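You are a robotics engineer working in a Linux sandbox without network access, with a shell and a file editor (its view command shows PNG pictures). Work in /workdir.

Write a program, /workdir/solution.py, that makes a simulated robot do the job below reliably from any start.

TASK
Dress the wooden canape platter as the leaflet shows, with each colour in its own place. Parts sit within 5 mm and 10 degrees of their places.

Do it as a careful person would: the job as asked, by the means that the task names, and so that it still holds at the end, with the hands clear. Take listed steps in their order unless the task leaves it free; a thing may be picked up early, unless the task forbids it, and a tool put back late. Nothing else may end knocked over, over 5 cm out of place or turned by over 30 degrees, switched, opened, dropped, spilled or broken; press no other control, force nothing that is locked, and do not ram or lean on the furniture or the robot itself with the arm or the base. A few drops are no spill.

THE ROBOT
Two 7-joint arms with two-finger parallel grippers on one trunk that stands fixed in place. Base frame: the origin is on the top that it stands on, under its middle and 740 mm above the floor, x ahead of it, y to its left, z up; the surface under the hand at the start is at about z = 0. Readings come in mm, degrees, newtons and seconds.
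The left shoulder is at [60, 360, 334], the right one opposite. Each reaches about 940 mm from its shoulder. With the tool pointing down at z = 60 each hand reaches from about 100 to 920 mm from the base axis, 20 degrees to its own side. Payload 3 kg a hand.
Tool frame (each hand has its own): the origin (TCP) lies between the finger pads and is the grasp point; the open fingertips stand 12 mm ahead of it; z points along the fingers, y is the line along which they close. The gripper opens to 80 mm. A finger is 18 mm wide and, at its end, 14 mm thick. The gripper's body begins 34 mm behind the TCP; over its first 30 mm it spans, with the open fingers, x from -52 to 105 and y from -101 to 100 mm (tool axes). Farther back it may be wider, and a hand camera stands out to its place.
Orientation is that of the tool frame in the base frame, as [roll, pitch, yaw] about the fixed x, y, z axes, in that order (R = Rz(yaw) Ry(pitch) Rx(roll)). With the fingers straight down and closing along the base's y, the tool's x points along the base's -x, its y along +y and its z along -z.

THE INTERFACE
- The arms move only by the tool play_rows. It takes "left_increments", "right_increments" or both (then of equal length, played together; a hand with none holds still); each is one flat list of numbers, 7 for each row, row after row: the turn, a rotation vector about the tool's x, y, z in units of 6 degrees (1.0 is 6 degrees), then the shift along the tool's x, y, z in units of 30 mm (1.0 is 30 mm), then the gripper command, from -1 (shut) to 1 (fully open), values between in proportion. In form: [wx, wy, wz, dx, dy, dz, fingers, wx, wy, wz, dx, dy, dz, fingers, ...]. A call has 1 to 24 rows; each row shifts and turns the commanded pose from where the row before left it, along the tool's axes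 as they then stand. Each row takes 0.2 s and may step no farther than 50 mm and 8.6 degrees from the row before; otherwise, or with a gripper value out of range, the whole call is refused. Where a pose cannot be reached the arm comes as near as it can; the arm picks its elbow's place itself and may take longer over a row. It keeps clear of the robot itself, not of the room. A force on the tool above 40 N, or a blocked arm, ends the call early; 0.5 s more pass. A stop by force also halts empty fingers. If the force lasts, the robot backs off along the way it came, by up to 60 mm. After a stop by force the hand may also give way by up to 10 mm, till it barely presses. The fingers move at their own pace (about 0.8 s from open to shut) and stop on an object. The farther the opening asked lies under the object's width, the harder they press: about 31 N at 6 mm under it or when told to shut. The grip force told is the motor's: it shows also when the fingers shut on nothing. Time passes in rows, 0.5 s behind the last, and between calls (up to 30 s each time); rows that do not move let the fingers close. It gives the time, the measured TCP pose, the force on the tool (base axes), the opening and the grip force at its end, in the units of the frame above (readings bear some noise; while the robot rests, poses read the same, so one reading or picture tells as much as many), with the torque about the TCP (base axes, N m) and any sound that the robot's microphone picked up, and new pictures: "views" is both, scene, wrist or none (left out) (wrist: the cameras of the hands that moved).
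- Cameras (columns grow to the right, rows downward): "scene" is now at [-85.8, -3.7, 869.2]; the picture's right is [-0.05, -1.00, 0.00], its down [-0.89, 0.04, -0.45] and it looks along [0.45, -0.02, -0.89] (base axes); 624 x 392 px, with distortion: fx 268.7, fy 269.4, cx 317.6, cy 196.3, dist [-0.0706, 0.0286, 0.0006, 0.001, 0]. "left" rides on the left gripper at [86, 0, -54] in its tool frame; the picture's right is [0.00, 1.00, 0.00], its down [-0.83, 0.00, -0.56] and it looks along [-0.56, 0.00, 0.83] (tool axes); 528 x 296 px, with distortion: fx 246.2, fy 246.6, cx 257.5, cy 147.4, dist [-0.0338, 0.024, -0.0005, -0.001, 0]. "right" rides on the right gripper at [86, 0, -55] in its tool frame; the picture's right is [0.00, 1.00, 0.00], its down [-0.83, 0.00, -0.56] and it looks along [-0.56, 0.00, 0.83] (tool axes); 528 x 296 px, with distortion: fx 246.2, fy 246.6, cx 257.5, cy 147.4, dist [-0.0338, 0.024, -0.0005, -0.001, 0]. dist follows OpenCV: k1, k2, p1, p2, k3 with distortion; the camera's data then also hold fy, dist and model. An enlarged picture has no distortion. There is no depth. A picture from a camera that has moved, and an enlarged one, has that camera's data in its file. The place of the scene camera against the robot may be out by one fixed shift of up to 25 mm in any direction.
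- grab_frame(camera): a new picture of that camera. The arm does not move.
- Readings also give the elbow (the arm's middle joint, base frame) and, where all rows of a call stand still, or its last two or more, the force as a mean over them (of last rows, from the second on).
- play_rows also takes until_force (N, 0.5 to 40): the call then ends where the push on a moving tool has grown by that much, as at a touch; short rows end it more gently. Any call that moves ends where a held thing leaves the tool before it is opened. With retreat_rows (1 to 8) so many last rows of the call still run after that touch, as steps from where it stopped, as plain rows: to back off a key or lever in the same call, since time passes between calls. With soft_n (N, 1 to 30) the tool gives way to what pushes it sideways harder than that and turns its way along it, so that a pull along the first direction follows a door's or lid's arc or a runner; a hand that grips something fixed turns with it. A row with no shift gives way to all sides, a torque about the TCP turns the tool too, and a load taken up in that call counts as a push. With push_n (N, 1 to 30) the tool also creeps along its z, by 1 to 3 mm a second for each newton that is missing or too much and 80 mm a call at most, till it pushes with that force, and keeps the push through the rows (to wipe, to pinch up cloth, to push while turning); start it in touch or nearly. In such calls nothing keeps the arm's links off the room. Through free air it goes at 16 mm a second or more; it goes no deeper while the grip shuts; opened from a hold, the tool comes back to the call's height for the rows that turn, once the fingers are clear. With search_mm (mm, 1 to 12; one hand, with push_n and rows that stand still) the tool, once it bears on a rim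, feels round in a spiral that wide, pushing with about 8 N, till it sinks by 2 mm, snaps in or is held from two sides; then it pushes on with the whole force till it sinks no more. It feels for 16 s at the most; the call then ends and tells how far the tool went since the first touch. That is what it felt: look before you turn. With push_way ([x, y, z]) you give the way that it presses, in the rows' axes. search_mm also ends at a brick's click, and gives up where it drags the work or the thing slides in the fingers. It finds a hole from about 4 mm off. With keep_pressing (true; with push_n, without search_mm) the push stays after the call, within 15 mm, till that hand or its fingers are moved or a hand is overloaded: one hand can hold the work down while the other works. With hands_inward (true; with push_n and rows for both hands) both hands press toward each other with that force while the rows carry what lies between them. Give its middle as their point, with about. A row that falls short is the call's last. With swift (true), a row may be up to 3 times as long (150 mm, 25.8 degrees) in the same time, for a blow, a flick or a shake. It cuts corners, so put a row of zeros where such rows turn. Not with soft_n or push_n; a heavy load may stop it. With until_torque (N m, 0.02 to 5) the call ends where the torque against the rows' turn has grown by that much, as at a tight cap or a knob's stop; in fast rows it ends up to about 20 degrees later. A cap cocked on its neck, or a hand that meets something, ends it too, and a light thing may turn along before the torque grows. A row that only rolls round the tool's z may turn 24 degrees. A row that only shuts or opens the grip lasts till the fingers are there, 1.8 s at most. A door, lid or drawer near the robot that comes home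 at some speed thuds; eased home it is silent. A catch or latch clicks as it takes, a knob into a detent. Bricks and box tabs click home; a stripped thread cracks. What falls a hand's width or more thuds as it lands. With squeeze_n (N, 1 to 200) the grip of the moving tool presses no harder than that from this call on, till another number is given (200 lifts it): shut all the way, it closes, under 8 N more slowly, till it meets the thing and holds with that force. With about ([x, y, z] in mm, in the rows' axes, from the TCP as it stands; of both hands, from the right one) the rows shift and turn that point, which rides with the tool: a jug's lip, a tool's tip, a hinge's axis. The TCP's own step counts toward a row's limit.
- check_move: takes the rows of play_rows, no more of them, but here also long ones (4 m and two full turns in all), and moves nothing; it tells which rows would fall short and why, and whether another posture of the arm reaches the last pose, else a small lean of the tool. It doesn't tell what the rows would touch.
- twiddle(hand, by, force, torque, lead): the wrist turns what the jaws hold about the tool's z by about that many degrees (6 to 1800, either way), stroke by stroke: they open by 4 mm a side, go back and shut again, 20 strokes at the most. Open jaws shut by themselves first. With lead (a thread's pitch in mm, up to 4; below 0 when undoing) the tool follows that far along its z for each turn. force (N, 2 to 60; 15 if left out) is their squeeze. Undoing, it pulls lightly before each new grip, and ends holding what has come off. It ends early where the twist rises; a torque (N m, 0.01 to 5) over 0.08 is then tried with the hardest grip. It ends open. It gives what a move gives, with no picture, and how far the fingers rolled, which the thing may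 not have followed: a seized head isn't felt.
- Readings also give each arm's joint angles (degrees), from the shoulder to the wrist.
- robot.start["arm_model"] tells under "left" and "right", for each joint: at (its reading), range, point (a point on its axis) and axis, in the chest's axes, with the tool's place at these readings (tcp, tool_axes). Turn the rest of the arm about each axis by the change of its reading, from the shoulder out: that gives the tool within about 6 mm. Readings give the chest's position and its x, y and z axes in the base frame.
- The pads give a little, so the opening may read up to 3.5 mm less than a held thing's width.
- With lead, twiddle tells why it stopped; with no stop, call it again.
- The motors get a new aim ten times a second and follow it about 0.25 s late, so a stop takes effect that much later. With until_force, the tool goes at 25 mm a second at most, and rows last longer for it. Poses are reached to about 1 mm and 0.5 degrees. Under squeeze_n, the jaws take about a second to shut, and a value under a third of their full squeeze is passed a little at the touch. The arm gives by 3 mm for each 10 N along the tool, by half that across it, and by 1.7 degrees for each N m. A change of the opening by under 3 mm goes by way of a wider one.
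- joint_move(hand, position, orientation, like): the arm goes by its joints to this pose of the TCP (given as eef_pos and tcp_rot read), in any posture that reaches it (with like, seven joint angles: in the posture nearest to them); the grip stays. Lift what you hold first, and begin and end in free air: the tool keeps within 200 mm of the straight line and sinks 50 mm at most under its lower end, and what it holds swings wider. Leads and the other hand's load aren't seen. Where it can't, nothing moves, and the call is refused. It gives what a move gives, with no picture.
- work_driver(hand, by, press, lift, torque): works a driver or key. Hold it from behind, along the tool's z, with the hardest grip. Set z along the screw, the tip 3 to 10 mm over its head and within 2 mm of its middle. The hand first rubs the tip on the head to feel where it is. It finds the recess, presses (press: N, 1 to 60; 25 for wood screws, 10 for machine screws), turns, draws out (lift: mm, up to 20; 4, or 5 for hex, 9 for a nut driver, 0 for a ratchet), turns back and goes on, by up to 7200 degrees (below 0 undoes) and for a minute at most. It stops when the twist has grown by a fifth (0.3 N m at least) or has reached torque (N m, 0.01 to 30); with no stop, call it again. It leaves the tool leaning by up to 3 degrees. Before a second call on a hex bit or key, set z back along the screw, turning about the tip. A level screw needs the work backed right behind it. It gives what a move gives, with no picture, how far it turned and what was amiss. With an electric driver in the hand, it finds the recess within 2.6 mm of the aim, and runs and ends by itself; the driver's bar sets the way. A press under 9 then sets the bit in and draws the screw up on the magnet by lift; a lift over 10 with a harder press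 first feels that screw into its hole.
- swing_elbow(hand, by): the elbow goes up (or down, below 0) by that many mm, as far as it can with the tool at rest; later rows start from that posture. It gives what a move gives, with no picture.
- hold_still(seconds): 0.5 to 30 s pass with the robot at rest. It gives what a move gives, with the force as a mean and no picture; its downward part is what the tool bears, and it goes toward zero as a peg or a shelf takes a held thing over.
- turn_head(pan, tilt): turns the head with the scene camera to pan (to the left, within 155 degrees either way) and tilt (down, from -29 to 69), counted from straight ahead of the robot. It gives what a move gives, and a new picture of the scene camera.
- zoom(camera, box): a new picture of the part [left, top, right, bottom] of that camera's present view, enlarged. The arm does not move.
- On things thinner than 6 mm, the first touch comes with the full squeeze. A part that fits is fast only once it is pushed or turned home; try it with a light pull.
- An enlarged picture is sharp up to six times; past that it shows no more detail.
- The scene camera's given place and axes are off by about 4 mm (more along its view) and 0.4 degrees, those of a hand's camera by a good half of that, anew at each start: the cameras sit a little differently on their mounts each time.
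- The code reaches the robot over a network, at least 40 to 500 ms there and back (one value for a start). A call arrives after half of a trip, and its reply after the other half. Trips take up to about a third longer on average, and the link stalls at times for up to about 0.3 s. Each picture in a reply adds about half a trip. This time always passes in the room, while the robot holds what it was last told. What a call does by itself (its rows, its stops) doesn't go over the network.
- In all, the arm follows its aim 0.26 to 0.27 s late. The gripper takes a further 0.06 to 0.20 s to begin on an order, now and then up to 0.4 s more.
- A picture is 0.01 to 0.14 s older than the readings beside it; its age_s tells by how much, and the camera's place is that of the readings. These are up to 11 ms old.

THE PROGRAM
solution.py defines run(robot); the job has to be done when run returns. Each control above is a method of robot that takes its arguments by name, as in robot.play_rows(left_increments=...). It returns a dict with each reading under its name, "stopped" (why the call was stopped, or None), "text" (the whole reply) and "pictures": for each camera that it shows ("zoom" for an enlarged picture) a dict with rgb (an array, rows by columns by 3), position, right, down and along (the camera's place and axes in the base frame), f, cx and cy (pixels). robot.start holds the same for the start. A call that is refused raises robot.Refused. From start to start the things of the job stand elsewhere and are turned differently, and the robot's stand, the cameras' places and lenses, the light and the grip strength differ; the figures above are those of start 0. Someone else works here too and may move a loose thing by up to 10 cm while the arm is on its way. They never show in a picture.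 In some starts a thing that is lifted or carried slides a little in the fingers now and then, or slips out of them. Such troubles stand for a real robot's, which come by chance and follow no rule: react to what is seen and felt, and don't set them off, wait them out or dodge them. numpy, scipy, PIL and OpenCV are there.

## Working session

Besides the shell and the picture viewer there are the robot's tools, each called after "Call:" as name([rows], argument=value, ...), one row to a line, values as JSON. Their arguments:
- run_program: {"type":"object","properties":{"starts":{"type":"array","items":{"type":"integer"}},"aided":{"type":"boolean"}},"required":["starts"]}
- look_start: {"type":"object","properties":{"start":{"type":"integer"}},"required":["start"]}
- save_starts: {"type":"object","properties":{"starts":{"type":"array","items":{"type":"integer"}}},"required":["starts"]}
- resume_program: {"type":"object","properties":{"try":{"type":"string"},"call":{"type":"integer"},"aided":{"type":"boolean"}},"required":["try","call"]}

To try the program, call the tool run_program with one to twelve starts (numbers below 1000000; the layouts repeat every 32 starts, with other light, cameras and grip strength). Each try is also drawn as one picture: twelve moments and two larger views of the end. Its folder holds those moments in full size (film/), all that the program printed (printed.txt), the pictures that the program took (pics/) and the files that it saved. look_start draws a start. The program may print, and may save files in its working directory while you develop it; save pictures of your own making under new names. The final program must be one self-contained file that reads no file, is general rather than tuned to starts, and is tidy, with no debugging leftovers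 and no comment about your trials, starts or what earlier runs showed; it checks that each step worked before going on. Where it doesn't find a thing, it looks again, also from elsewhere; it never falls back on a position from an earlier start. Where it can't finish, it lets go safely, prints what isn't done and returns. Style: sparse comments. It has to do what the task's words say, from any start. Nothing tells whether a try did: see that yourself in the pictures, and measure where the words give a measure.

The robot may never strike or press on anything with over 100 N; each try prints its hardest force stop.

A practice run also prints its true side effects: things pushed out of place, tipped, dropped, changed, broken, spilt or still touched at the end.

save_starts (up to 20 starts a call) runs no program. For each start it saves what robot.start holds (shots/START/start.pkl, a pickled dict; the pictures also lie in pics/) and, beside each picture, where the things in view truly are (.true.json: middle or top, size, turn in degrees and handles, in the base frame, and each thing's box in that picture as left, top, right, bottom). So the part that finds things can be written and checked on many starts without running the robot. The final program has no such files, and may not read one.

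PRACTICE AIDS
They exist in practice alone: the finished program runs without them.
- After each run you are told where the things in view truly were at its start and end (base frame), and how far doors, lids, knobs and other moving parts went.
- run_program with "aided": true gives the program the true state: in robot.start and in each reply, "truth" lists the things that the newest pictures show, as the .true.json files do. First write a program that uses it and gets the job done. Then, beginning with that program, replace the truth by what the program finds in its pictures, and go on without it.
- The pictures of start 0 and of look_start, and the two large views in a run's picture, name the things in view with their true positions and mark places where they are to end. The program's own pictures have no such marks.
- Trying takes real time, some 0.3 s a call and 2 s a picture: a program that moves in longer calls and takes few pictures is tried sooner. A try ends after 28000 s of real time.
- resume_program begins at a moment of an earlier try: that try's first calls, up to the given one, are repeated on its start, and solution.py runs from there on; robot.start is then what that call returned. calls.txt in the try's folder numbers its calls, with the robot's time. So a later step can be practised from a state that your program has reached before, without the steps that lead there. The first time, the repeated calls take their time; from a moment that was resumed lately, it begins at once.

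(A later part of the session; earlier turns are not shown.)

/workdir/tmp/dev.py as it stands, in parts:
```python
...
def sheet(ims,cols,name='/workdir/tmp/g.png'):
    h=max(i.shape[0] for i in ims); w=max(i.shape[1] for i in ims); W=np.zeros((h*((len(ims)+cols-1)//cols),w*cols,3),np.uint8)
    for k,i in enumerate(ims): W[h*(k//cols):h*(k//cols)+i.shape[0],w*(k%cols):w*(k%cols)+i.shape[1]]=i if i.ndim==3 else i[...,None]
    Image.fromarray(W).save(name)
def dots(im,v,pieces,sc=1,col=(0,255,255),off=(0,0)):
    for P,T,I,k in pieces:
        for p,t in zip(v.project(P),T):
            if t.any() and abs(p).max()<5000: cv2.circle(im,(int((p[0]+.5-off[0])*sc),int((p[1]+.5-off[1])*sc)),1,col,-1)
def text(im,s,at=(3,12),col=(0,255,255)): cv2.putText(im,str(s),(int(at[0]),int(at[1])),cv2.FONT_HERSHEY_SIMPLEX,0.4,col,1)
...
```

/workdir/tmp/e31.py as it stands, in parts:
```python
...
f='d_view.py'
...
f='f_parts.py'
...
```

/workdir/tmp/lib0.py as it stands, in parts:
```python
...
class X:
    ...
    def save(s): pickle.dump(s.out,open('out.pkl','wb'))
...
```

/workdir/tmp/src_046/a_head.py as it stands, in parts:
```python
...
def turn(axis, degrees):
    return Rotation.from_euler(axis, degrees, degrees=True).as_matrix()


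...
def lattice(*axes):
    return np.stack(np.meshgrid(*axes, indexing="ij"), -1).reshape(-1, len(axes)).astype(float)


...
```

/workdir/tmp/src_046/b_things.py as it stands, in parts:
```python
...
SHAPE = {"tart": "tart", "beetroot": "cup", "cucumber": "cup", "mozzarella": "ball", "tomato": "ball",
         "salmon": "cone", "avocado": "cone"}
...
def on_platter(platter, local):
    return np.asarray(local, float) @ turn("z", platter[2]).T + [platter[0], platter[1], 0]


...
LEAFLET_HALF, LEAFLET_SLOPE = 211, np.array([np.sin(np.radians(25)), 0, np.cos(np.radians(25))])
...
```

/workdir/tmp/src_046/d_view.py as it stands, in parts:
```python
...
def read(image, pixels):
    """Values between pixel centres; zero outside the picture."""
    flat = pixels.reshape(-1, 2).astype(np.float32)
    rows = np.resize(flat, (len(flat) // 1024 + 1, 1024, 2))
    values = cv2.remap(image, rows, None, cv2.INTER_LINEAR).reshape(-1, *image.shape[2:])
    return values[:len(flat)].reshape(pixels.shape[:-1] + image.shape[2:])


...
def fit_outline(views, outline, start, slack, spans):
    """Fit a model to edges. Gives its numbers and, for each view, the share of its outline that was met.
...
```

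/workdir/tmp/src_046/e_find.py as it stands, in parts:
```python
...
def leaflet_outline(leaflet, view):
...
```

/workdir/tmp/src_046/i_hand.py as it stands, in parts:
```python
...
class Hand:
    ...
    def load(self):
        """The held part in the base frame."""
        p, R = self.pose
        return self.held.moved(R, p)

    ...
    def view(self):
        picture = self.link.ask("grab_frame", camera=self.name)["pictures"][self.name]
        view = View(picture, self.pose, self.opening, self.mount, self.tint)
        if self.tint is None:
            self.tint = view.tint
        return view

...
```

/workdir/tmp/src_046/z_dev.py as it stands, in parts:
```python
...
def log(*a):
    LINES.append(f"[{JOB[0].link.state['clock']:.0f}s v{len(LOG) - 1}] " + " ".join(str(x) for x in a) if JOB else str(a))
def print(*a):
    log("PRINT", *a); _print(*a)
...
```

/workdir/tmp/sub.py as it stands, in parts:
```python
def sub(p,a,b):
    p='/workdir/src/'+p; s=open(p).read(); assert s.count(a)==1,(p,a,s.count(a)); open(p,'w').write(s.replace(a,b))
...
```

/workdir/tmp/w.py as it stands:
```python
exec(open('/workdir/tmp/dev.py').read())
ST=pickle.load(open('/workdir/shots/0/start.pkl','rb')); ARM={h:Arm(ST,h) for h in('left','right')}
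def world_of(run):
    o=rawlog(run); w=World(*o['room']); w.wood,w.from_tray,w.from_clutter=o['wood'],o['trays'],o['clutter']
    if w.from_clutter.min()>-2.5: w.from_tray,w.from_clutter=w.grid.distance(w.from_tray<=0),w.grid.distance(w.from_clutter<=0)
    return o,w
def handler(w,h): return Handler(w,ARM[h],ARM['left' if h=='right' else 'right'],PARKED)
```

```bash
cd /workdir; grep "leaflet" runs/047_start720/log.txt | head -8; cat > tmp/t64.py <<'E'
exec(open('/workdir/tmp/w.py').read())
run=sys.argv[1]; idx=list(map(int,sys.argv[2].split(',')))
o,V,w=load(run,idx); ims=[]
for i,v in zip(idx,V):
    im=v.rgb.copy()
    for l in w.leaflets:
        dots(im,v,leaflet_outline(l,v))
        P=np.array([[x,s*211,0] for x in range(0,200,8) for s in(-1,1)],float); P=on_platter(l,P)
        dots(im,v,[(P,np.ones_like(P),0,0)],col=(255,0,255))
    text(im,i); ims.append(im)
sheet(ims,2)
E
python tmp/t64.py 047_start720 82,100,124,93; cat src/e_find.py src/j_job.py
```

```text
[461s v52] leaflet 0 [ 577.2 -113.3    2.5] [-0.2  0.  -0. ] 0.6666666666666666
[720s v73] leaflet 0 [ 577.  -113.3    2.5] [-0.3 -0.   0. ] 1.0
[768s v77] leaflet 0 [ 576.7 -113.3    2.6] [-0.4 -0.1 -0. ] 0.6666666666666666
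[829s v82] leaflet 0 [ 576.3 -113.4    2.6] [-0.1 -0.   0. ] 0.0
[892s v86] leaflet 0 [ 576.3 -113.4    2.6] [-0.1 -0.   0. ] 0.0
[1141s v100] leaflet 0 [ 576.3 -113.4    2.6] [-0.1 -0.   0. ] 0.0
[1141s v101] leaflet 0 [ 576.3 -113.4    2.6] [-0.1 -0.   0. ] 0.0
[1141s v102] leaflet 0 [ 576.3 -113.4    2.6] [-0.1 -0.   0. ] 0.0


# ---------------------------------------------------------------- finding the room and the platter

def pad_outline(shift, view):
    """The seams between the black pads and the white fingers, as seen by a camera that is out by shift."""
    seams = [np.linspace((8.75, s * (view.opening / 2 + 9.4), -3.5), (8.75, s * (view.opening / 2 + 9.4), 7.5), 10)
             for s in (-1, 1)]
    seams += [np.linspace((-6, s * (view.opening / 2 + 7.7), -6), (6, s * (view.opening / 2 + 7.7), -6), 10)
              for s in (-1, 1)]
    points, tangents = np.vstack(seams), np.repeat([(0, 0, 1), (1, 0, 0)], 20, 0)
    p, R = view.tool
    return [((points - shift) @ R.T + p, tangents @ R.T, (points * [1, 0.98, 1] - shift) @ R.T + p, "dark")]


def camera_axes(picture):
    return np.stack([picture[k] for k in ("right", "down", "along")], 1)


def camera_mount(picture, tool, opening):
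    """The camera's place on the tool: as stated, then corrected by where it sees the fingers."""
    position, axes = (picture["position"] - tool[0]) @ tool[1], tool[1].T @ camera_axes(picture)
    view = View(picture, tool, opening, (position, axes), None)
    view.open[:] = 1
    fits = [fit_outline([view], pad_outline, guess, [5, 5, 5], [10, 6, 3, 2]) for guess in lattice(*[[-5, 0, 5]] * 3)]
    shift, (share,) = max(fits, key=lambda fit: fit[1][0] - length(fit[0]) / 150)
    return position + shift * (share > 0.7), axes


class Grid:
    """Cells of the table top."""

    def __init__(self, low, high, step):
        self.low, self.step = np.array(low[:2], float), step
        xs, ys = (np.arange(low[k], high[k], step) for k in (0, 1))
        self.points = lattice(xs, ys, [0]).reshape(len(xs), len(ys), 3)

    def look_up(self, values, points):
        return read(values, ((points[..., :2] - self.low) / self.step)[..., ::-1])

    def distance(self, mask):
        """For each cell, its signed distance from the marked ones."""
        cells = ndimage.distance_transform_edt(~mask) - ndimage.distance_transform_edt(mask) + mask - 0.5
        return (cells * self.step).astype(np.float32)

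    def mean(self, values, offsets):
        """For each cell, the mean of the values at these offsets from it."""
        cells = (offsets[:, :2] / self.step).round().astype(int)
        reach = np.abs(cells).max()
        kernel = np.zeros((2 * reach + 1,) * 2, np.float32)
        np.add.at(kernel, tuple(cells.T + reach), 1 / len(cells))
        return cv2.filter2D(values.astype(np.float32), -1, kernel, borderType=cv2.BORDER_CONSTANT)


def find_walls(views):
    """x of the wall behind the table and y of the wall to its right."""
    grid = Grid((100, -1500), (1100, 1000), 4)
    wood = np.max([v.at(v.like("table") * v.open, grid.points) for v in views], 0) > 0.5
    labels = ndimage.label(ndimage.binary_opening(wood, iterations=2))[0]
    wood = (np.bincount(labels.ravel())[labels] > 1500) & (labels > 0)
    return grid.points[wood.sum(1) > 20][-1, 0, 0], grid.points[:, wood.sum(0) > 30][0, 0, 1]


def leaflet_outline(leaflet, view):
    across = np.linspace(-195, 195, 16)[:, None] * [0, 1, 0]
    rising = np.linspace(10, 130, 8)[:, None] * LEAFLET_SLOPE
    points = np.vstack([across, rising + [0, LEAFLET_HALF, 0], rising - [0, LEAFLET_HALF, 0]])
    outward = np.repeat([(-1, 0, 0), (0, 1, 0), (0, -1, 0)], [16, 8, 8], 0)
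    tangents = np.repeat([(0, 1, 0), LEAFLET_SLOPE], 16, 0)
    R, origin = turn("z", leaflet[2]), [leaflet[0], leaflet[1], 0]
    points, outward = points @ R.T + origin, outward @ R.T
    faces_away = ((view.position - points) * outward).sum(1) < 0
    faces_away[:16] = True
    return [(points, tangents @ R.T * faces_away[:, None], points + outward, "dark")]


def find_leaflets(views, back, right):
    """The two leaflets that stand before the back wall, from right to left."""
    places = lattice(back - np.arange(160, 270, 6), right + np.arange(300, 1700, 6), [0])
    layers = [(v, v.like("table") * v.open, v.like("paper") * v.open) for v in views]
    yaws, scores = np.arange(-9, 10, 3), []
    for yaw in yaws:
        (points, _, out, _), = leaflet_outline((0, 0, yaw), views[0])
        inner, outer = (places[:, None] + points + k * (out - points) for k in (-5, 7))
        scores.append(np.max([v.at(paper, inner) * v.at(wood, outer) for v, wood, paper in layers], 0).mean(1))
    scores, leaflets = np.array(scores), []
    for _ in range(2):
        j, k = np.unravel_index(scores.argmax(), scores.shape)
        leaflets.append(fit_outline(views, leaflet_outline, [*places[k, :2], yaws[j]], [10, 10, 3], [4, 2, 2])[0])
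        scores[:, np.abs(places[:, 1] - places[k, 1]) < 2.2 * LEAFLET_HALF] = 0
    return sorted(leaflets, key=lambda leaflet: leaflet[1])


def platter_outline(platter, view, holes=COLUMNS):
    """The ridge's holes and those upper edges that stand out against the table."""
    R = turn("z", platter[2])
    eye = (view.position - [platter[0], platter[1], 0]) @ R
    points = [[x, HOLE, RIDGE] + 8.3 * ring(10) for x in holes]
    outward, shown = [ring(10)] * len(holes), [np.ones(10)] * len(holes)
    ridge_hides_back = (eye[1] - 62) * (RIDGE - DECK) < -8 * (eye[2] - RIDGE)
    edges = [((-135, -70, DECK), (135, -70, DECK), 16, (0, -1, 0), True),
             ((-135, 70, DECK), (135, 70, DECK), 12, (0, 1, 0), not ridge_hides_back),
             ((-125, 62, RIDGE), (125, 62, RIDGE), 12, (0, 1, 0), ridge_hides_back)]
    edges += [((150 * s, -55, DECK), (150 * s, 10, DECK), 8, (s, 0, 0), True) for s in (-1, 1)]
    for first, last, count, normal, free in edges:
        points.append(np.linspace(first, last, count))
        outward.append(np.tile(normal, (count, 1)))
        shown.append(np.full(count, free and (eye - first) @ normal < 10))
    points, outward = on_platter(platter, np.vstack(points)), np.vstack(outward) @ R.T
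    return [(points, np.cross(UP, outward) * np.concatenate(shown)[:, None], points - outward, "dark")]


def askew_outline(numbers, view):
    """The outline of the platter numbers[:3], as seen by a camera that is turned about the TCP by numbers[3:]."""
    p, R = view.tool
    T = R @ turn("xyz", numbers[3:]) @ R.T
    (points, tangents, inward, kind), = platter_outline(numbers[:3], view)
    return [((points - p) @ T + p, tangents, (inward - p) @ T + p, kind)]


def contrast(views, outline, yaw, places):
    """For each place, how well an outline that is dark inside shows there."""
    total = 0
    for view in views:
        (points, tangents, inward, _), = outline((*places.mean(0)[:2], yaw), view)
        points, inward = points[tangents.any(1)] - places.mean(0), (inward - points)[tangents.any(1)]
        light = np.where(view.open > 0, view.colour[..., 2] + 10, np.float32(-FAR))
        inner, outer = (view.at(light, places[:, None] + points + k * inward) for k in (5, -5))
        total = total + (ramp(outer / np.maximum(inner, 1), 1.05, 1.5) * (inner > 5)).sum(1)
    return total


def platter_shows(view, platter):
    """Whether the picture has the platter's edges where they are expected."""
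    (points, tangents, inward, _), = platter_outline(platter, view)
    inner, outer = (points + k * (inward - points) for k in (4, -4))
    seen = tangents.any(1) & view.sees(inner) & view.sees(outer)
    light = view.raw[..., 2] + 10
    return seen.sum() > 5 and ramp(view.at(light, outer[seen]) / view.at(light, inner[seen]), 1.05, 1.35).mean() > 0.55


def find_platter(views, low, high):
    """The platter's (x, y, yaw) within these bounds, and how well it fits."""
    grid = Grid(np.subtract(low, 180), np.add(high, 180), 4)
    dark, seen = np.sum([[v.at(layer, grid.points + 25 * UP) for layer in (v.like("dark") * v.open, v.open)] for v in views], 0)
    cells = lattice(np.arange(-168, 169, 4), np.arange(-88, 89, 4), [0])
    depth = Block([-150, -70, -FAR], [150, 70, FAR]).distance(cells)
    allowed = ((grid.points[..., :2] >= low) & (grid.points[..., :2] <= high)).all(-1)
    blobs = []
    for yaw in range(0, 180, 4):
        inside, around = (grid.mean(dark / np.maximum(seen, 1), cells[mask] @ turn("z", yaw).T)
                          for mask in (depth < -2, depth > 6))
        score = (inside - 0.5 * around) * allowed
        blobs.append((score.max(), *grid.points.reshape(-1, 3)[score.argmax(), :2], yaw))
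    _, x, y, rough = max(blobs)
    places = lattice(np.arange(-60, 61, 4), np.arange(-28, 29, 4), [0]) @ turn("z", rough).T + [x, y, 0]
    yaws = rough + lattice([-180, 0], np.arange(-10, 11, 2)).sum(1)
    scores = np.array([contrast(views, platter_outline, yaw, places) for yaw in yaws])
    j, k = np.unravel_index(scores.argmax(), scores.shape)
    platter, shares = fit_outline(views, platter_outline, [*places[k, :2], yaws[j]], [10, 10, 3], [5, 3, 2])
    return platter, shares.max()


# ---------------------------------------------------------------- getting about

SHIFTED = 1.8  # a platter that seems to have moved by less than this has not


class Scout:
    """Brings the hands and their cameras to where they are needed; one arm works while the other is parked."""

    def __init__(self, robot):
        self.link = Link(robot)
        self.hands = [Hand(self.link, name) for name in ("left", "right")]
        self.world = None

    def other(self, hand):
        return self.hands[1 - self.hands.index(hand)]

    def planner(self, hand):
        return Handler(self.world, hand.arm, self.other(hand).arm, PARKED)

    def change_cost(self, hand):
        return 0 if self.other(hand).parked else 1.5

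    def travel(self, hand, goal):
        other = self.other(hand)
        if goal is not PARKED and not other.parked:
            self.travel(other, PARKED)
        way = Planner(self.world, hand.arm, other.arm, other.joints).way(hand.joints, goal, hand.opening, hand.held)
        if way is None:
            raise NoWay("there is no free way")
        for q in way:
            hand.joint_move(q)

    def view(self, hand):
        """A picture of the table, less what the arms, the tall things and the held part hide of it."""
        view = hand.view()
        for solid in self.world.hulls():
            view.hide(solid)
        for each in self.hands:
            body = np.c_[each.arm.body(each.joints)[0], each.arm.radii + 5]
            for k in range(len(body) - (4 if each is hand else 1)):
                view.hide(body[k:k + 2])
        return view.without([hand.load] if hand.held else [])

    def look(self, target, distance, hands=None, **wishes):
        """A picture of the target by whichever hand gets it most easily."""
        for tries, scale in ((2, 1), (6, 1.3), (6, 1.8)):
            options = [(cost + self.change_cost(hand), hand, q) for hand in hands or self.hands for cost, q
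                       in self.planner(hand).looks(target, distance * scale, hand.mount, hand.joints, tries, **wishes)]
            for _, hand, q in sorted(options, key=lambda option: option[0])[:3]:
                try:
                    self.travel(hand, q)
                except NoWay:
                    continue
                if not hand.held:
                    hand.set_fingers(80)
                return self.view(hand)
        raise NoWay("no camera can be brought over that place")

    def take_in_room(self):
        for hand in self.hands:
            hand.set_fingers(80)
            hand.rise(max(480 - hand.pose[0][2], 0), step=35)
            hand.joint_move(PARKED)
        views = [hand.view() for hand in self.hands]
        back, right = find_walls(views)
        leaflets = find_leaflets(views, back, right)
        platter, _ = find_platter(views, (back - 640, right + 250), (leaflets[0][0] - 60, right + 950))
        self.world = world = World(back - 5, right, leaflets, platter)
        for view in views:
            for solid in world.hulls():
                view.hide(solid)
            world.note_table(view)

    def locate_platter(self, hands=None):
        """Find the platter's place anew from above; tells how far it has moved, and gives the last picture."""
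        world, before = self.world, self.world.platter
        for reach, distance in ((130, 290), (300, 450), (500, 560)):
            corners = on_platter(world.platter, lattice(np.linspace(-150, 150, 7), [-70, 70], [DECK]))
            views = []
            for group in hands or [self.hands]:
                with suppress(NoWay):
                    views.append(self.look(corners.mean(0), distance, group, wanted=corners))
            if not views:
                continue
            platter, share = world.fit_platter(views)
            if share < 0.55 or not platter_shows(views[-1].without(world.loose + world.placed), platter):
                platter, share = find_platter(views, world.platter[:2] - reach, world.platter[:2] + reach)
                note("platter found anew", platter, share)
                if share < 0.5:
                    continue
            moved = length(on_platter(platter, [(-108, 0, 0), (108, 0, 0)]) - on_platter(before, [(-108, 0, 0), (108, 0, 0)])).max()
            note("platter", platter, round(share, 2), moved)
            if hands or moved > SHIFTED:
                world.platter = platter
            for view in views:
                world.note_table(view)
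            return moved, views[-1]
        raise Trouble("the platter is not to be found")

    def calibrate(self, hand):
        """Correct the aim of a hand's camera: the platter must show in one place however the hand is turned."""
        platter = self.world.platter
        views = [self.look(on_platter(platter, DECK * UP), 290, [hand], right=heading(platter[2] + roll)) for roll in (0, 90, 180)]
        numbers, shares = fit_outline(views, askew_outline, [*platter, 0, 0, 0], [5, 5, 2, 0.25, 0.25, 0.25], [6, 3, 2])
        note("calibrated", hand.name, numbers[:3], 100 * numbers[3:], 100 * shares)
        if shares.min() > 0.55 and length(numbers[3:]) < 1:
            hand.mount = [turn("xyz", numbers[3:]) @ each for each in hand.mount]
            self.world.platter = numbers[:3]

    def search(self, enough, around=None):
        """Look over the table until enough() holds: first around a given point, then the most hidden part."""
        world = self.world
        grid = Grid((world.back - 880, world.right + 30), (world.back - 30, world.right + 1250), 20)
        cells = grid.points + 12 * UP
        unseen = np.min([screen.distance(cells) for screen in world.screens()], 0) > 0
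        likely = Block([world.back - 760, world.right + 110, -FAR], [FAR, world.right + 1080, FAR]).distance(cells) < 0
        weight = 0.15 + likely + (0 if around is None else 10 * (length(cells - around) < 200))
        while unseen.any() and not enough():
            crowd = ndimage.gaussian_filter(unseen * weight, 5, mode="constant") * unseen
            target = cells.reshape(-1, 3)[crowd.argmax()]
            with suppress(NoWay):
                view = self.look(target, 420, wanted=cells[unseen & (weight > 0.3 * crowd.max())])
                world.take_stock(view)
                in_sight = view.at(cv2.erode(view.open, np.ones((15, 15)), borderValue=0), cells) > 0.99
                unseen &= ~(in_sight & (length(cells - view.position) < SHARP))
            unseen &= length(cells - target) > 50
```

View /workdir/tmp/g.png

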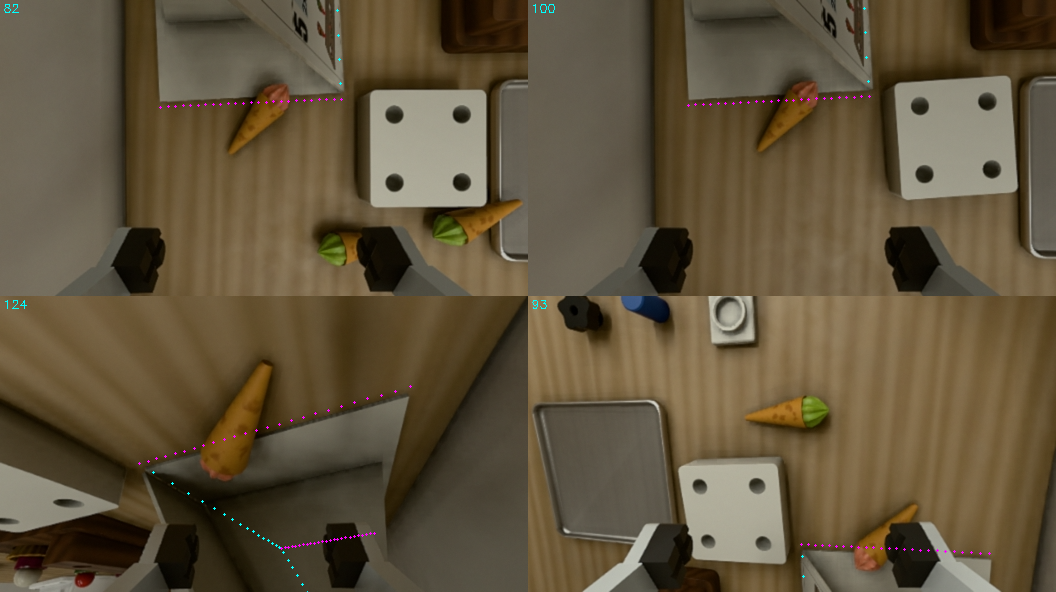

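```bash
cd /workdir; for r in runs/0*_start*; do n=${r##*start}; if [ $((n%32)) = 16 ] && [ -f $r/log.txt ]; then echo $r; grep -B2 -A4 "plan salmon.*\[65" $r/log.txt | cut -c1-150 | head -8; fi; done; cat tmp/t10.py
```

```text
runs/023_start80
[922s v63] lowered [ 0.1 -0.5  2.4] True
[944s v64] leaflet 0 [ 577.4 -118.6    2.7] [-0.4 -0.   0. ] 0.0
[944s v64] plan salmon left [657.4 120.6  11.8] None
[944s v64] PRINT no hand can take up the salmon
[977s v65] plan salmon left [160.2 -96.5  12.2] (np.float64(3.3), np.True_, array([-68.,  12., -72.]), 55)
[986s v66] hover salmon left [160.7 -96.   12.6] tilt 78.7 yaw -14.1 score 0.94  
[996s v66] lowered [-0.1  1.2 -0.5] False
--
runs/026_start112
[60s v7]   stock avocado [553.2 247.4  11.6] tilt 77.0 yaw 3.6 1.00 433
[86s v8] leaflet 0 [ 576.  -119.7    2.5] [-0.5 -0.   0. ] 0.0
[86s v8] plan salmon left [656.3 120.3  12.1] (np.float64(22.3), False, array([ -2., -36., -93.]), 51)
[127s v9] hover salmon left [656.1 121.6  10.5] tilt 78.1 yaw -132.0 score 0.85 err [ 0.1  1.6 -0.5] true tilt 80 yaw 173.0 
[137s v9] lowered [-0.2  0.2  1.1] False
[140s v9] shut 18.5
[142s v9] aside [653.4 279.1  20.2]
--
runs/033_start336
[700s v61] leaflet 0 [ 576.8 -119.8    3. ] [-0.3 -0.   0. ] 0.48780487804878053
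[700s v61] rather roll 23.4 None
[700s v61] plan salmon left [656.2 120.6  11.9] (np.float64(23.4), False, array([ -0., -34., -94.]), 51)
[735s v62] hover salmon left [655.5 121.4  11.4] tilt 80.2 yaw -130.9 score 0.88  
[744s v62] lowered [-0.4 -0.1  0. ] False
[747s v62] shut 18.3
[749s v62] aside [ 234.5 -172.5   19.8]
runs/034_start336
runs/047_start720
[829s v82] leaflet 0 [ 576.3 -113.4    2.6] [-0.1 -0.   0. ] 0.0
[829s v82] rather roll None None
[829s v82] plan salmon left [655.7 120.9  11.9] None
[829s v82] PRINT no hand can take up the salmon
[846s v83] plan salmon left [160.7 -96.   11.9] (np.float64(3.3), True, array([-45.,  17., -88.]), 55)
[852s v84] hover salmon left [161.  -95.6  11.9] tilt 78.7 yaw -14.2 score 0.92  
[864s v84] lowered [-0.1  0.3 -0.6] False
--
exec(open('/workdir/tmp/w.py').read())
run=sys.argv[1]
o,w=world_of(run)
im=np.stack([(w.from_clutter<0)*255,(w.from_tray<0)*255,w.wood*120],-1).astype(np.uint8)[::-1,::-1]
im=cv2.resize(im,None,fx=3,fy=3,interpolation=cv2.INTER_NEAREST)
for a in sys.argv[2:]:
    x,y=map(float,a.split(',')); c=((np.array([x,y])-w.grid.low)/4); cv2.circle(im,(int((w.wood.shape[1]-c[1])*3),int((w.wood.shape[0]-c[0])*3)),5,(255,255,255),2)
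cv2.imwrite('/workdir/tmp/g.png',im[...,::-1])
```

```bash
cd /workdir; sed -n 1,158p src/d_view.py
```

```text
# ---------------------------------------------------------------- pictures

def tints(rgb):
    """Red less green, green less blue, and brightness; shade changes the first two little."""
    r, g, b = np.moveaxis(rgb.astype(np.float32), -1, 0)
    return np.stack([r - g, g - b, (r + g + b) / 3], -1)


def table_tint(rgb, guess=None):
    """The table's colour in this picture: the commonest one near the guess."""
    colours = cv2.blur(tints(rgb), (3, 3))[::2, ::2].reshape(-1, 3)
    a, b, light = colours.T
    if guess is None:
        usable = (light > 65) & (light < 190)
        guess = np.median(colours[usable & (a > 5) & (b > 0.8 * a) & (a + b > np.percentile((a + b)[usable], 55))], 0)
    for radius in (14, 12, 10):
        near = (light > 55) & (light < 190) & (np.hypot(a - guess[0], b - guess[1]) < radius)
        if near.mean() > 0.03:
            guess = np.median(colours[near], 0)
    return guess


# Colours as they differ from the table's: hue, its tolerance, and the least and greatest strength.
COLOUR = {"tart": (60, 28, 16, FAR), "avocado": (124, 16, 28, FAR), "cucumber": (160, 22, 20, FAR),
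          "salmon": (-4, 17, 27, 66), "tomato": (-10, 16, 62, FAR), "beetroot": (-56, 34, 38, FAR),
          "mozzarella": (218, 24, 10, 28), "table": (0, FAR, 0, 10)}


def likeness(kind, colour):
    """How well each colour fits a kind of thing, from 0 to 1."""
    hue, tolerance, least, most = COLOUR[kind]
    a, b, light = np.moveaxis(colour, -1, 0)
    strength, off = np.hypot(a, b), np.abs((np.degrees(np.arctan2(b, a)) - hue + 180) % 360 - 180)
    like = ramp(off, tolerance + 4, tolerance - 4) * ramp(strength, 1.12 * most, 0.88 * most)
    like *= ramp(strength, 0.8 * least - 1, 1.2 * least)
    return like * ramp(light, 35, 55) if kind in ("table", "mozzarella", "salmon") else like


def outshines(light, other):
    return ramp(light / (other + 1.0), 1.25, 1.45)


def read(image, pixels):
    """Values between pixel centres; zero outside the picture."""
    flat = pixels.reshape(-1, 2).astype(np.float32)
    rows = np.resize(flat, (len(flat) // 1024 + 1, 1024, 2))
    values = cv2.remap(image, rows, None, cv2.INTER_LINEAR).reshape(-1, *image.shape[2:])
    return values[:len(flat)].reshape(pixels.shape[:-1] + image.shape[2:])


class View:
    """A hand camera's picture. tool and mount are (position, axes): of the tool, and of the camera on it."""

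    def __init__(self, picture, tool, opening, mount, tint):
        self.focal = np.array([picture["f"], picture.get("fy", picture["f"])])
        self.middle = np.array([picture["cx"], picture["cy"]])
        self.lens = picture.get("dist", np.zeros(5))
        self.tool, self.opening = tool, opening
        self.position, self.axes = tool[0] + tool[1] @ mount[0], tool[1] @ mount[1]
        self.tint = table_tint(picture["rgb"], tint)
        self.raw = cv2.GaussianBlur(tints(picture["rgb"]), (0, 0), 0.6)
        self.colour, light = self.raw.copy(), self.raw[..., 2:]
        self.colour[..., :2] -= self.tint[:2] * (1 - np.exp(-light / 25))
        self.colour[..., :2] *= 120 / (np.minimum(light, 110) + 30)
        self.open = np.ones(self.colour.shape[:2], np.float32)
        for finger in np.split(fingers(opening), 2):
            pad = finger[:, 2] > -6
            for piece in (finger[pad], finger[~pad | (np.abs(finger[:, 1]) > opening / 2 + 8)]):
                self.hide(np.c_[piece[:, :3] @ tool[1].T + tool[0], piece[:, 3]])
        self.unmasked = self.open.copy()

    def project(self, points):
        local = (points - self.position) @ self.axes
        depth = np.maximum(local[..., 2], 1e-3)
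        x, y = np.clip(local[..., 0] / depth, -20, 20), np.clip(local[..., 1] / depth, -20, 20)
        k1, k2, p1, p2, k3 = self.lens
        r = np.minimum(x * x + y * y, 1.7)
        grow = 1 + r * (k1 + r * (k2 + r * k3))
        bent = [x * grow + 2 * p1 * x * y + p2 * (r + 2 * x * x), y * grow + p1 * (r + 2 * y * y) + 2 * p2 * x * y]
        return np.stack(bent, -1) * self.focal + self.middle

    def hide(self, solid):
        """Mark what lies behind the hull of these balls as out of sight."""
        solid = solid[(solid[:, :3] - self.position) @ self.axes[:, 2] > 1.2 * solid[:, 3] + 20]
        if len(solid):
            ray = unit(solid[:, :3] - self.position)
            across = unit(np.cross(ray, self.axes[:, 0]))
            rims = ring(10)[:, :2] @ np.stack([across, np.cross(ray, across)], 1) * (solid[:, 3, None, None] + 1.5)
            pixels = self.project(solid[:, None, :3] + rims).reshape(-1, 2)
            cv2.fillConvexPoly(self.open, cv2.convexHull(pixels.round().astype(np.int32)), 0)

    def without(self, parts):
        view = copy(self)
        view.open = self.open.copy()
        for part in parts:
            view.hide(part.balls() + [0, 0, 0, 1])
        return view

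    def at(self, image, points):
        return read(image, self.project(points))

    def sees(self, points):
        return self.at(self.open, points) > 0.99

    def like(self, kind):
        light = self.colour[..., 2] / np.float32(self.tint[2])
        if kind == "dark":
            return ramp(light, 0.72, 0.55) * (1 - 0.5 * self.like("table"))
        if kind == "paper":
            return ramp(light, 0.9, 1.1) * (1 - self.like("table"))
        if kind == "shaded table":
            tone = (self.raw[..., 0] + 1j * self.raw[..., 1]) / complex(*self.tint[:2]) * (self.tint[2] + 25) / (self.raw[..., 2] + 25)
            return ramp(tone.real, 0.85, 1.05) * ramp(np.abs(np.angle(tone)), 0.45, 0.35) * ramp(light, 1.05, 0.9)
        if kind == "mozzarella on steel":  # it is a little yellower than the tray around it
            yellow = np.clip(4 * self.colour[..., 1] + 200, 0, 255)
            return self.like("mozzarella") * ramp(yellow - cv2.medianBlur(yellow.astype(np.uint8), 41), 6, 16)
        if kind == "mozzarella in shade":  # it takes on the table's colour, but is brighter than the table around it
            around = cv2.medianBlur(self.raw[..., 2].astype(np.uint8), 41)
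            return np.maximum(self.like("mozzarella"), self.like("table")) * outshines(self.raw[..., 2], around)
        return likeness(kind, self.colour)


def find_edges(view, points, tangents, inward, span, kind):
    """Search across a model's outline for the picture's edge: its pixel, normal and strength.

    inward holds points on the side of the edge that has the colour of kind, or is the darker one.
    """
    pixels = view.project(points)
    normals = unit(view.project(points + 0.5 * tangents) - pixels)[:, ::-1] * [1, -1]
    normals *= np.sign(((pixels - view.project(inward)) * normals).sum(1))[:, None]
    steps = np.arange(-span - 3, span + 3.01, 0.5)
    lines = pixels[:, None] + steps[:, None] * normals[:, None]
    colour = read(view.colour, lines)
    slope = ndimage.gaussian_filter1d(read(view.raw, lines), 1.2, axis=1, order=1) * 2
    if kind == "dark":
        strength = 60 * slope[..., 2] / (colour[..., 2] + 20)
    else:
        like, pale = likeness(kind, colour), kind == "mozzarella"
        if SHAPE[kind] == "cone":
            like = np.maximum(like, likeness("tart", colour))
        inner, outer = np.maximum(np.roll(like, 3, 1), np.roll(like, 5, 1)), np.roll(like, -4, 1)
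        wood, light = likeness("table", colour), colour[..., 2]
        if kind == "tart":  # the glare of a tray fades pastry to the table's colour
            inner = np.maximum(inner, 0.6 * np.roll(wood, 4, 1) * (1 - np.roll(wood, -4, 1)))
        if pale:
            inner = np.maximum(inner, np.roll(wood, 4, 1) * outshines(np.roll(light, 4, 1), np.roll(light, -4, 1)))
        strength = length(slope * [1, 1, 1 if pale else 0.2]) * inner * (1 - (0.8 if pale else 0.9) * outer)
        if pale:  # against steel, the edge is where the yellow falls off
            strength -= 4 * inner * outer * ndimage.gaussian_filter1d(colour[..., 1], 1.2, axis=1, order=1)
    strength *= read(view.open, lines) > 0.99
    peak = (strength * (1 - 0.4 * (steps / (span + 2)) ** 2))[:, 6:-6].argmax(1) + 6
    before, best, after = (strength[np.arange(len(peak)), peak + k] for k in (-1, 0, 1))
    shift = np.clip(0.5 * (before - after) / np.minimum(before + after - 2 * best, -1e-6), -1, 1)
    return pixels + (steps[peak] + 0.5 * shift)[:, None] * normals, normals, best
```

```bash
cd /workdir; cat > tmp/e2.py <<'E'
import sys; sys.path.insert(0,'/workdir/tmp')
from sub import *
sub('d_view.py','if SHAPE[kind] == "cone":','if SHAPE.get(kind) == "cone":')
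sub('e_find.py','''def find_leaflets(''','''def easel_outline(leaflet, view):
    """The leaflet's outline, and the ends of the sheet that it stands on."""
    R, origin = turn("z", leaflet[2]), [leaflet[0], leaflet[1], 0]
    local = lattice(np.linspace(15, 175, 20), [-LEAFLET_HALF, LEAFLET_HALF], [0.5])
    points, outward = local @ R.T + origin, np.sign(local * [0, 1, 0]) @ R.T
    in_sight = ((view.position - points) * outward).sum(1) > 5
    return leaflet_outline(leaflet, view) + [(points, R[:, 0] * in_sight[:, None], points + outward, "table")]


def find_leaflets(''')
E
python tmp/e2.py
cat > tmp/t65.py <<'E'
exec(open('/workdir/tmp/w.py').read())
import re
from multiprocessing import Pool
def one(f):
    run=f.split('/')[-2]; L=open(f).read(); out=[]
    ev=[(int(m[1]),int(m[2]),np.array(m[3].split(),float)) for m in re.finditer(r'v(\d+)\] leaflet (\d) \[(.*?)\]',L)]
    if run=='047_start720': ev=ev[:7]
    if not ev: return []
    o,V,w=load(run,[e[0] for e in ev])
    for (i,k,l),v in zip(ev,V):
        v.open=v.unmasked
        side=((v.position-[*l[:2],0])@turn('z',l[2]))[1]
        if abs(side)<216 or k: continue
        a,(sa,)=fit_outline([v],leaflet_outline,l,[.5,.5,.08],[5,3,2])
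        b,(sb,)=fit_outline([v],easel_outline,l,[.5,1.5,.08],[9,4,2])
        out.append((int(run.split('start')[1])%32,run,i,round(side),l,a[1].round(1),round(sa,2),b.round(1),round(sb,2)))
    return out
fs=[f for f in sorted(glob.glob('/workdir/runs/0*/log.txt')) if f.split('/')[-2][:3] in('028','033','044','046','047')]
with Pool(6) as p: R=sum(p.map(one,fs),[])
for r in sorted(R,key=lambda r:r[:3]): print(*r)
E
time python tmp/t65.py
```

```text
multiprocessing.pool.RemoteTraceback: 
"""
Traceback (most recent call last):
  File "/workdir/tmp/t65.py", line 9, in one
    o,V,w=load(run,[e[0] for e in ev])
          ~~~~^^^^^^^^^^^^^^^^^^^^^^^^
  File "<string>", line 29, in load
  File "<string>", line 8, in mkview
KeyError: 'file'
"""

The above exception was the direct cause of the following exception:

Traceback (most recent call last):
  File "/workdir/tmp/t65.py", line 19, in <module>
    with Pool(6) as p: R=sum(p.map(one,fs),[])
                             ~~~~~^^^^^^^^
KeyError: 'file'

real	0m4.509s
user	0m7.136s
sys	0m1.264s
```

```bash
cd /workdir; for r in runs/047_*; do echo -n "$(ls $r/pics | wc -l) "; done; echo; for r in runs/0{28,33,44,46}_*; do echo -n "$(ls $r/pics | wc -l) "; done; sed -i 's/^    o,V,w=load(run,\[e\[0\] for e in ev\])/    try: o,V,w=load(run,[e[0] for e in ev])\n    except KeyError: return []/' tmp/t65.py; time python tmp/t65.py
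```

```text
192 240 178 168 216 176 200 168 274 196 204 184 
0 0 0 0 0 0 0 0 0 0 0 0 0 0 0 0 0 0 0 0 0 0 0 0 272 182 196 180 196 258 178 194 214 180 188 182 186 186 182 188 176 186 204 180 188 188 198 178 0 044_start640 27 362 [578.  -15.6  -1.4] -15.6 0.0 [578.  -13.5  -1.4] 1.0
0 044_start640 42 -223 [578.  -15.6  -1.4] -15.6 0.49 [578.3 -14.5  -1.4] 0.42
0 044_start640 68 -216 [579.7 -15.3  -1.3] -15.3 1.0 [580.1 -15.4  -1.3] 1.0
0 044_start640 72 -218 [580.2 -15.3  -1.3] -15.3 1.0 [579.8 -15.2  -1.3] 0.7
0 044_start640 76 -221 [579.7 -15.3  -1.3] -15.3 1.0 [579.8 -15.3  -1.3] 0.7
0 044_start640 80 -224 [579.8 -15.3  -1.3] -15.3 1.0 [579.8 -15.3  -1.3] 0.7
0 044_start640 84 -236 [579.8 -15.3  -1.3] -15.3 1.0 [579.2 -15.2  -1.3] 0.63
0 044_start640 88 -230 [579.1 -15.3  -1.3] -15.3 0.98 [578.6 -15.2  -1.3] 0.56
0 044_start640 92 -233 [578.5 -15.2  -1.3] -15.2 1.0 [579.1 -15.3  -1.3] 0.7
0 044_start640 96 -236 [579.2 -15.3  -1.3] -15.3 1.0 [579.5 -15.4  -1.3] 0.7
0 044_start640 100 -238 [579.5 -15.3  -1.3] -15.3 1.0 [579.9 -15.4  -1.3] 0.7
0 044_start640 104 -240 [579.8 -15.3  -1.2] -15.3 1.0 [579.9 -15.3  -1.2] 0.7
0 044_start640 108 -244 [580.  -15.3  -1.2] -15.3 1.0 [579.9 -15.3  -1.2] 0.63
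0 044_start640 112 -246 [579.9 -15.3  -1.2] -15.3 1.0 [579.5 -15.2  -1.2] 0.63
0 046_start672 27 358 [577.4 -10.9  -0.9] -10.9 0.0 [577.4 -12.9  -0.9] 0.95
0 046_start672 40 -226 [577.4 -10.9  -0.9] -10.9 0.49 [577.7 -10.9  -0.9] 0.28
1 047_start705 63 -264 [569.4  12.9   0.4] 12.9 0.0 [569.1  12.9   0.4] 0.0
1 047_start705 87 292 [570.1  12.9   0.4] 12.9 0.0 [570.   13.5   0.4] 0.87
1 047_start705 88 303 [570.1  12.9   0.4] 12.9 0.0 [570.   13.    0.4] 0.91
2 044_start642 23 311 [ 583.7 -100.8   -0.1] -100.8 0.0 [ 583.6 -100.8   -0.1] 0.91
2 044_start642 40 -299 [ 583.7 -100.8   -0.1] -100.8 0.12 [ 583.5 -100.8   -0.1] 0.04
3 044_start643 74 340 [565.7  17.4  -2.3] 17.4 0.12 [565.8  18.2  -2.3] 0.95
3 047_start707 96 337 [561.7  19.3  -2.2] 19.3 0.12 [561.7  17.7  -2.2] 1.0
4 044_start644 31 -258 [583.3   1.    0.1] 1.0 0.37 [583.5   1.    0.1] 0.21
4 044_start644 65 294 [583.6   0.8   0.1] 0.8 0.0 [583.5  -1.1   0.1] 0.87
4 044_start644 79 296 [583.6   0.8   0.1] 0.8 0.0 [583.5  -1.    0.1] 0.87
4 044_start644 80 247 [583.6   0.8   0.1] 0.8 0.73 [583.2  -1.    0.1] 1.0
5 044_start645 35 -270 [583.2   3.5   0.3] 3.5 0.37 [583.1   3.5   0.3] 0.21
5 044_start645 77 294 [583.3   3.5   0.2] 3.5 0.37 [583.   -1.    0.2] 0.88
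5 047_start709 35 -269 [583.4   2.6   0.1] 2.6 0.37 [583.6   2.6   0.1] 0.21
5 047_start709 73 296 [583.6   2.6   0. ] 2.6 0.0 [583.5  -1.5  -0. ] 0.91
6 044_start646 55 -273 [ 531.3 -352.2   -0.1] -352.2 0.73 [ 531.1 -352.2   -0.1] 0.23
6 044_start646 71 -273 [ 531.9 -352.1   -0.1] -352.1 0.73 [ 531.5 -352.1   -0.1] 0.23
6 044_start646 77 -307 [ 531.5 -352.1   -0.1] -352.1 0.0 [ 531.6 -352.1   -0.1] 0.0
6 044_start646 81 -272 [ 531.5 -352.1   -0.1] -352.1 0.73 [ 531.3 -352.1   -0.1] 0.23
6 044_start646 84 -273 [ 531.3 -352.1   -0.1] -352.1 0.73 [ 531.1 -352.1   -0.1] 0.23
6 044_start646 87 -273 [ 531.1 -352.1   -0.1] -352.1 0.73 [ 531.1 -352.1   -0.1] 0.23
6 044_start646 90 -273 [ 531.1 -352.1   -0.1] -352.1 0.73 [ 531.  -352.1   -0.1] 0.23
6 044_start646 93 -273 [ 531.  -352.1   -0.1] -352.1 0.73 [ 531.2 -352.1   -0.1] 0.23
6 044_start646 96 -273 [ 531.2 -352.1   -0.1] -352.1 0.73 [ 530.9 -352.1   -0.1] 0.23
6 044_start646 99 -273 [ 530.8 -352.1   -0.1] -352.1 0.73 [ 530.6 -352.1   -0.1] 0.23
6 044_start646 102 -272 [ 530.6 -352.1   -0.1] -352.1 0.73 [ 530.5 -352.1   -0.1] 0.23
6 044_start646 105 -273 [ 530.6 -352.1   -0.1] -352.1 0.73 [ 530.7 -352.1   -0.1] 0.23
6 044_start646 108 -272 [ 530.8 -352.1   -0.1] -352.1 0.73 [ 530.7 -352.1   -0.1] 0.23
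6 044_start646 111 -273 [ 530.7 -352.1   -0.1] -352.1 0.73 [ 530.9 -352.1   -0.1] 0.23
6 044_start646 114 -273 [ 530.9 -352.1   -0.1] -352.1 0.73 [ 530.9 -352.1   -0.1] 0.23
6 044_start646 117 -272 [ 530.9 -352.1   -0.1] -352.1 0.73 [ 531.2 -352.1   -0.1] 0.23
6 044_start646 120 -273 [ 531.2 -352.1   -0.1] -352.1 0.73 [ 531.1 -352.1   -0.1] 0.23
6 044_start646 123 -273 [ 531.1 -352.1   -0.1] -352.1 0.73 [ 531.2 -352.1   -0.1] 0.23
6 046_start678 50 -276 [ 533.6 -349.4   -0. ] -349.4 0.0 [ 533.4 -349.4   -0. ] 0.0
6 046_start678 62 -311 [ 533.9 -349.4   -0.1] -349.4 0.37 [ 533.7 -349.4   -0.1] 0.13
6 046_start678 67 321 [ 533.9 -349.4   -0.1] -349.4 0.0 [ 533.9 -350.3   -0.1] 0.8
6 046_start678 81 368 [ 533.9 -349.4   -0.1] -349.4 0.0 [ 533.9 -349.4   -0.1] 0.7
7 047_start711 38 -281 [588.5 -38.2   0.8] -38.2 0.0 [588.4 -38.2   0.8] 0.0
7 047_start711 51 -274 [588.5 -38.2   0.8] -38.2 0.24 [588.4 -38.2   0.8] 0.14
7 047_start711 72 341 [588.5 -38.2   0.8] -38.2 0.0 [588.4 -33.4   0.8] 0.95
8 044_start648 14 285 [ 569.7 -150.     0.7] -150.0 1.0 [ 570.4 -148.1    0.7] 1.0
8 044_start648 34 -288 [ 570.4 -150.     0.7] -150.0 0.0 [ 570.6 -150.     0.7] 0.0
9 047_start713 65 -331 [ 583.8 -100.8   -0.1] -100.8 0.0 [ 583.8 -100.8   -0.1] 0.0
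9 047_start713 69 -285 [ 583.8 -100.8   -0.1] -100.8 0.0 [ 583.7 -100.8   -0.1] 0.0
10 047_start714 80 295 [584.9  -0.5  -0. ] -0.5 0.0 [584.6  -1.   -0. ] 0.67
11 044_start651 26 314 [577.6  -9.8  -0.2] -9.8 0.24 [577.5  -7.5  -0.2] 1.0
12 044_start652 62 -229 [584.4 -99.6   0.1] -99.6 0.12 [584.1 -99.6   0.1] 0.04
12 044_start652 65 -280 [584.4 -99.6   0.1] -99.6 0.12 [584.3 -99.6   0.1] 0.04
12 044_start652 70 -309 [584.4 -99.6   0.1] -99.6 0.0 [584.4 -99.6   0.1] 0.0
12 044_start652 94 320 [583.7 -99.7   0.1] -99.7 0.12 [ 583.5 -100.5    0.1] 0.81
13 044_start653 63 -278 [ 589.5 -104.4    0.3] -104.4 0.0 [ 589.4 -104.4    0.3] 0.0
13 044_start653 76 321 [ 589.9 -104.4    0.3] -104.4 0.0 [ 589.8 -106.6    0.3] 0.91
15 047_start719 25 325 [584.8   5.   -0.4] 5.0 0.12 [584.7   5.   -0.4] 1.0
15 047_start719 59 -297 [585.4   5.1  -0.4] 5.1 0.37 [585.2   5.1  -0.4] 0.13
15 047_start719 72 322 [585.9   5.1  -0.4] 5.1 0.0 [585.8   4.5  -0.4] 0.83
16 047_start720 82 258 [ 576.3 -113.4    2.6] -113.4 0.0 [ 576.2 -118.8    2.6] 0.54
16 047_start720 86 260 [ 576.3 -113.4    2.6] -113.4 0.0 [ 576.2 -118.7    2.6] 0.54
16 047_start720 100 260 [ 576.3 -113.4    2.6] -113.4 0.0 [ 576.2 -119.5    2.6] 0.54
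16 047_start720 101 260 [ 576.3 -113.4    2.6] -113.4 0.0 [ 576.2 -119.1    2.6] 0.5
17 044_start657 26 289 [584.7 -52.8   0.4] -52.8 0.0 [584.6 -51.8   0.4] 0.74
17 044_start657 50 -266 [584.7 -52.8   0.4] -52.8 0.12 [584.6 -52.8   0.4] 0.04
18 047_start722 57 -260 [585.9  -3.8  -0.2] -3.8 0.37 [585.7  -3.8  -0.2] 0.21
18 047_start722 73 340 [585.   -3.8  -0.2] -3.8 0.0 [584.9  -1.1  -0.2] 0.83
19 044_start659 40 -328 [ 578.9 -399.5    0.3] -399.5 0.12 [ 579.2 -399.5    0.3] 0.04
19 044_start659 49 -352 [ 578.9 -399.5    0.3] -399.5 0.0 [ 579.  -399.5    0.3] 0.0
19 044_start659 56 -301 [ 578.9 -399.5    0.3] -399.5 0.0 [ 579.  -399.5    0.3] 0.0
20 046_start660 79 275 [ 582.9 -105.3   -0.3] -105.3 0.0 [ 582.5 -104.1   -0.3] 0.69
22 046_start662 38 -290 [ 586.  -201.9    0.4] -201.9 0.0 [ 586.  -201.9    0.4] 0.0
22 046_start662 55 -283 [ 586.  -201.9    0.4] -201.9 0.0 [ 586.  -201.9    0.4] 0.0
22 046_start662 71 295 [ 586.  -201.9    0.4] -201.9 0.0 [ 585.7 -201.4    0.4] 0.67
22 046_start662 83 325 [ 586.  -201.9    0.4] -201.9 0.85 [ 585.5 -201.5    0.4] 1.0
23 046_start663 43 -320 [ 588.5 -101.2    0.1] -101.2 0.0 [ 588.5 -101.2    0.1] 0.0
23 046_start663 86 323 [ 588.5 -101.2    0.1] -101.2 0.0 [ 588.5 -100.7    0.1] 1.0
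24 046_start664 38 -247 [583.4   1.9   0.3] 1.9 0.49 [583.3   1.9   0.3] 0.28
24 046_start664 43 -330 [583.4   1.9   0.3] 1.9 0.0 [583.4   1.9   0.3] 0.0
25 046_start665 65 -323 [584.1  -2.8   0.1] -2.8 0.0 [584.1  -2.8   0.1] 0.0
25 046_start665 78 325 [584.1  -2.8   0.1] -2.8 0.0 [583.8  -1.7   0.1] 0.62
26 046_start666 52 -278 [584.   49.4  -0. ] 49.4 0.0 [583.8  49.4  -0. ] 0.0
26 046_start666 78 304 [584.2  49.3  -0.1] 49.3 0.0 [584.2  48.7  -0.1] 0.91
27 046_start667 68 293 [ 584.2 -100.7    0.4] -100.7 0.98 [ 583.9 -100.8    0.4] 1.0
27 046_start667 78 347 [ 583.7 -100.8    0.4] -100.8 0.24 [ 583.7 -101.1    0.4] 0.81
28 046_start668 35 -247 [ 590.2 -103.7    0.2] -103.7 0.85 [ 590.6 -103.8    0.2] 0.56
28 046_start668 39 -301 [ 590.7 -103.7    0.2] -103.7 0.0 [ 590.6 -103.9    0.2] 0.04
28 046_start668 79 286 [ 591.  -103.7    0.1] -103.7 0.0 [ 590.5 -103.5    0.1] 0.67
29 046_start669 61 -287 [583.7  -5.9   0.1] -5.9 0.0 [583.6  -5.9   0.1] 0.0
30 047_start734 47 -285 [583.8   0.9   0. ] 0.9 0.0 [583.7   0.9  -0. ] 0.0
30 047_start734 79 305 [584.1   0.3   0. ] 0.3 0.0 [583.9  -1.2   0. ] 0.69
31 047_start735 78 330 [ 585.8 -138.9   -0.1] -138.9 0.0 [ 585.5 -137.9   -0.1] 0.78ls: cannot access 'runs/028_start128/pics': No such file or directory
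ls: cannot access 'runs/028_start132/pics': No such file or directory
ls: cannot access 'runs/028_start149/pics': No such file or directory
ls: cannot access 'runs/028_start150/pics': No such file or directory
ls: cannot access 'runs/028_start152/pics': No such file or directory
ls: cannot access 'runs/028_start153/pics': No such file or directory
ls: cannot access 'runs/028_start154/pics': No such file or directory
ls: cannot access 'runs/028_start155/pics': No such file or directory
ls: cannot access 'runs/028_start156/pics': No such file or directory
ls: cannot access 'runs/028_start157/pics': No such file or directory
ls: cannot access 'runs/028_start158/pics': No such file or directory
ls: cannot access 'runs/028_start159/pics': No such file or directory
ls: cannot access 'runs/033_start321/pics': No such file or directory
ls: cannot access 'runs/033_start327/pics': No such file or directory
ls: cannot access 'runs/033_start329/pics': No such file or directory
ls: cannot access 'runs/033_start330/pics': No such file or directory
ls: cannot access 'runs/033_start334/pics': No such file or directory
ls: cannot access 'runs/033_start335/pics': No such file or directory
ls: cannot access 'runs/033_start336/pics': No such file or directory
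ls: cannot access 'runs/033_start338/pics': No such file or directory
ls: cannot access 'runs/033_start341/pics': No such file or directory
ls: cannot access 'runs/033_start344/pics': No such file or directory
ls: cannot access 'runs/033_start350/pics': No such file or directory
ls: cannot access 'runs/033_start351/pics': No such file or directory

real	0m4.847s
user	0m7.877s
sys	0m1.348s
```

```bash
cd /workdir; python tmp/t64.py 047_start713 65,69; cp tmp/g.png tmp/g1.png; python tmp/t64.py 044_start646 55,77; python -c "
from PIL import Image
a,b=Image.open('/workdir/tmp/g1.png'),Image.open('/workdir/tmp/g.png'); W=Image.new('RGB',(a.width,2*a.height)); W.paste(a,(0,0)); W.paste(b,(0,a.height)); W.save('/workdir/tmp/g.png')"
```

```text
(no output)
```

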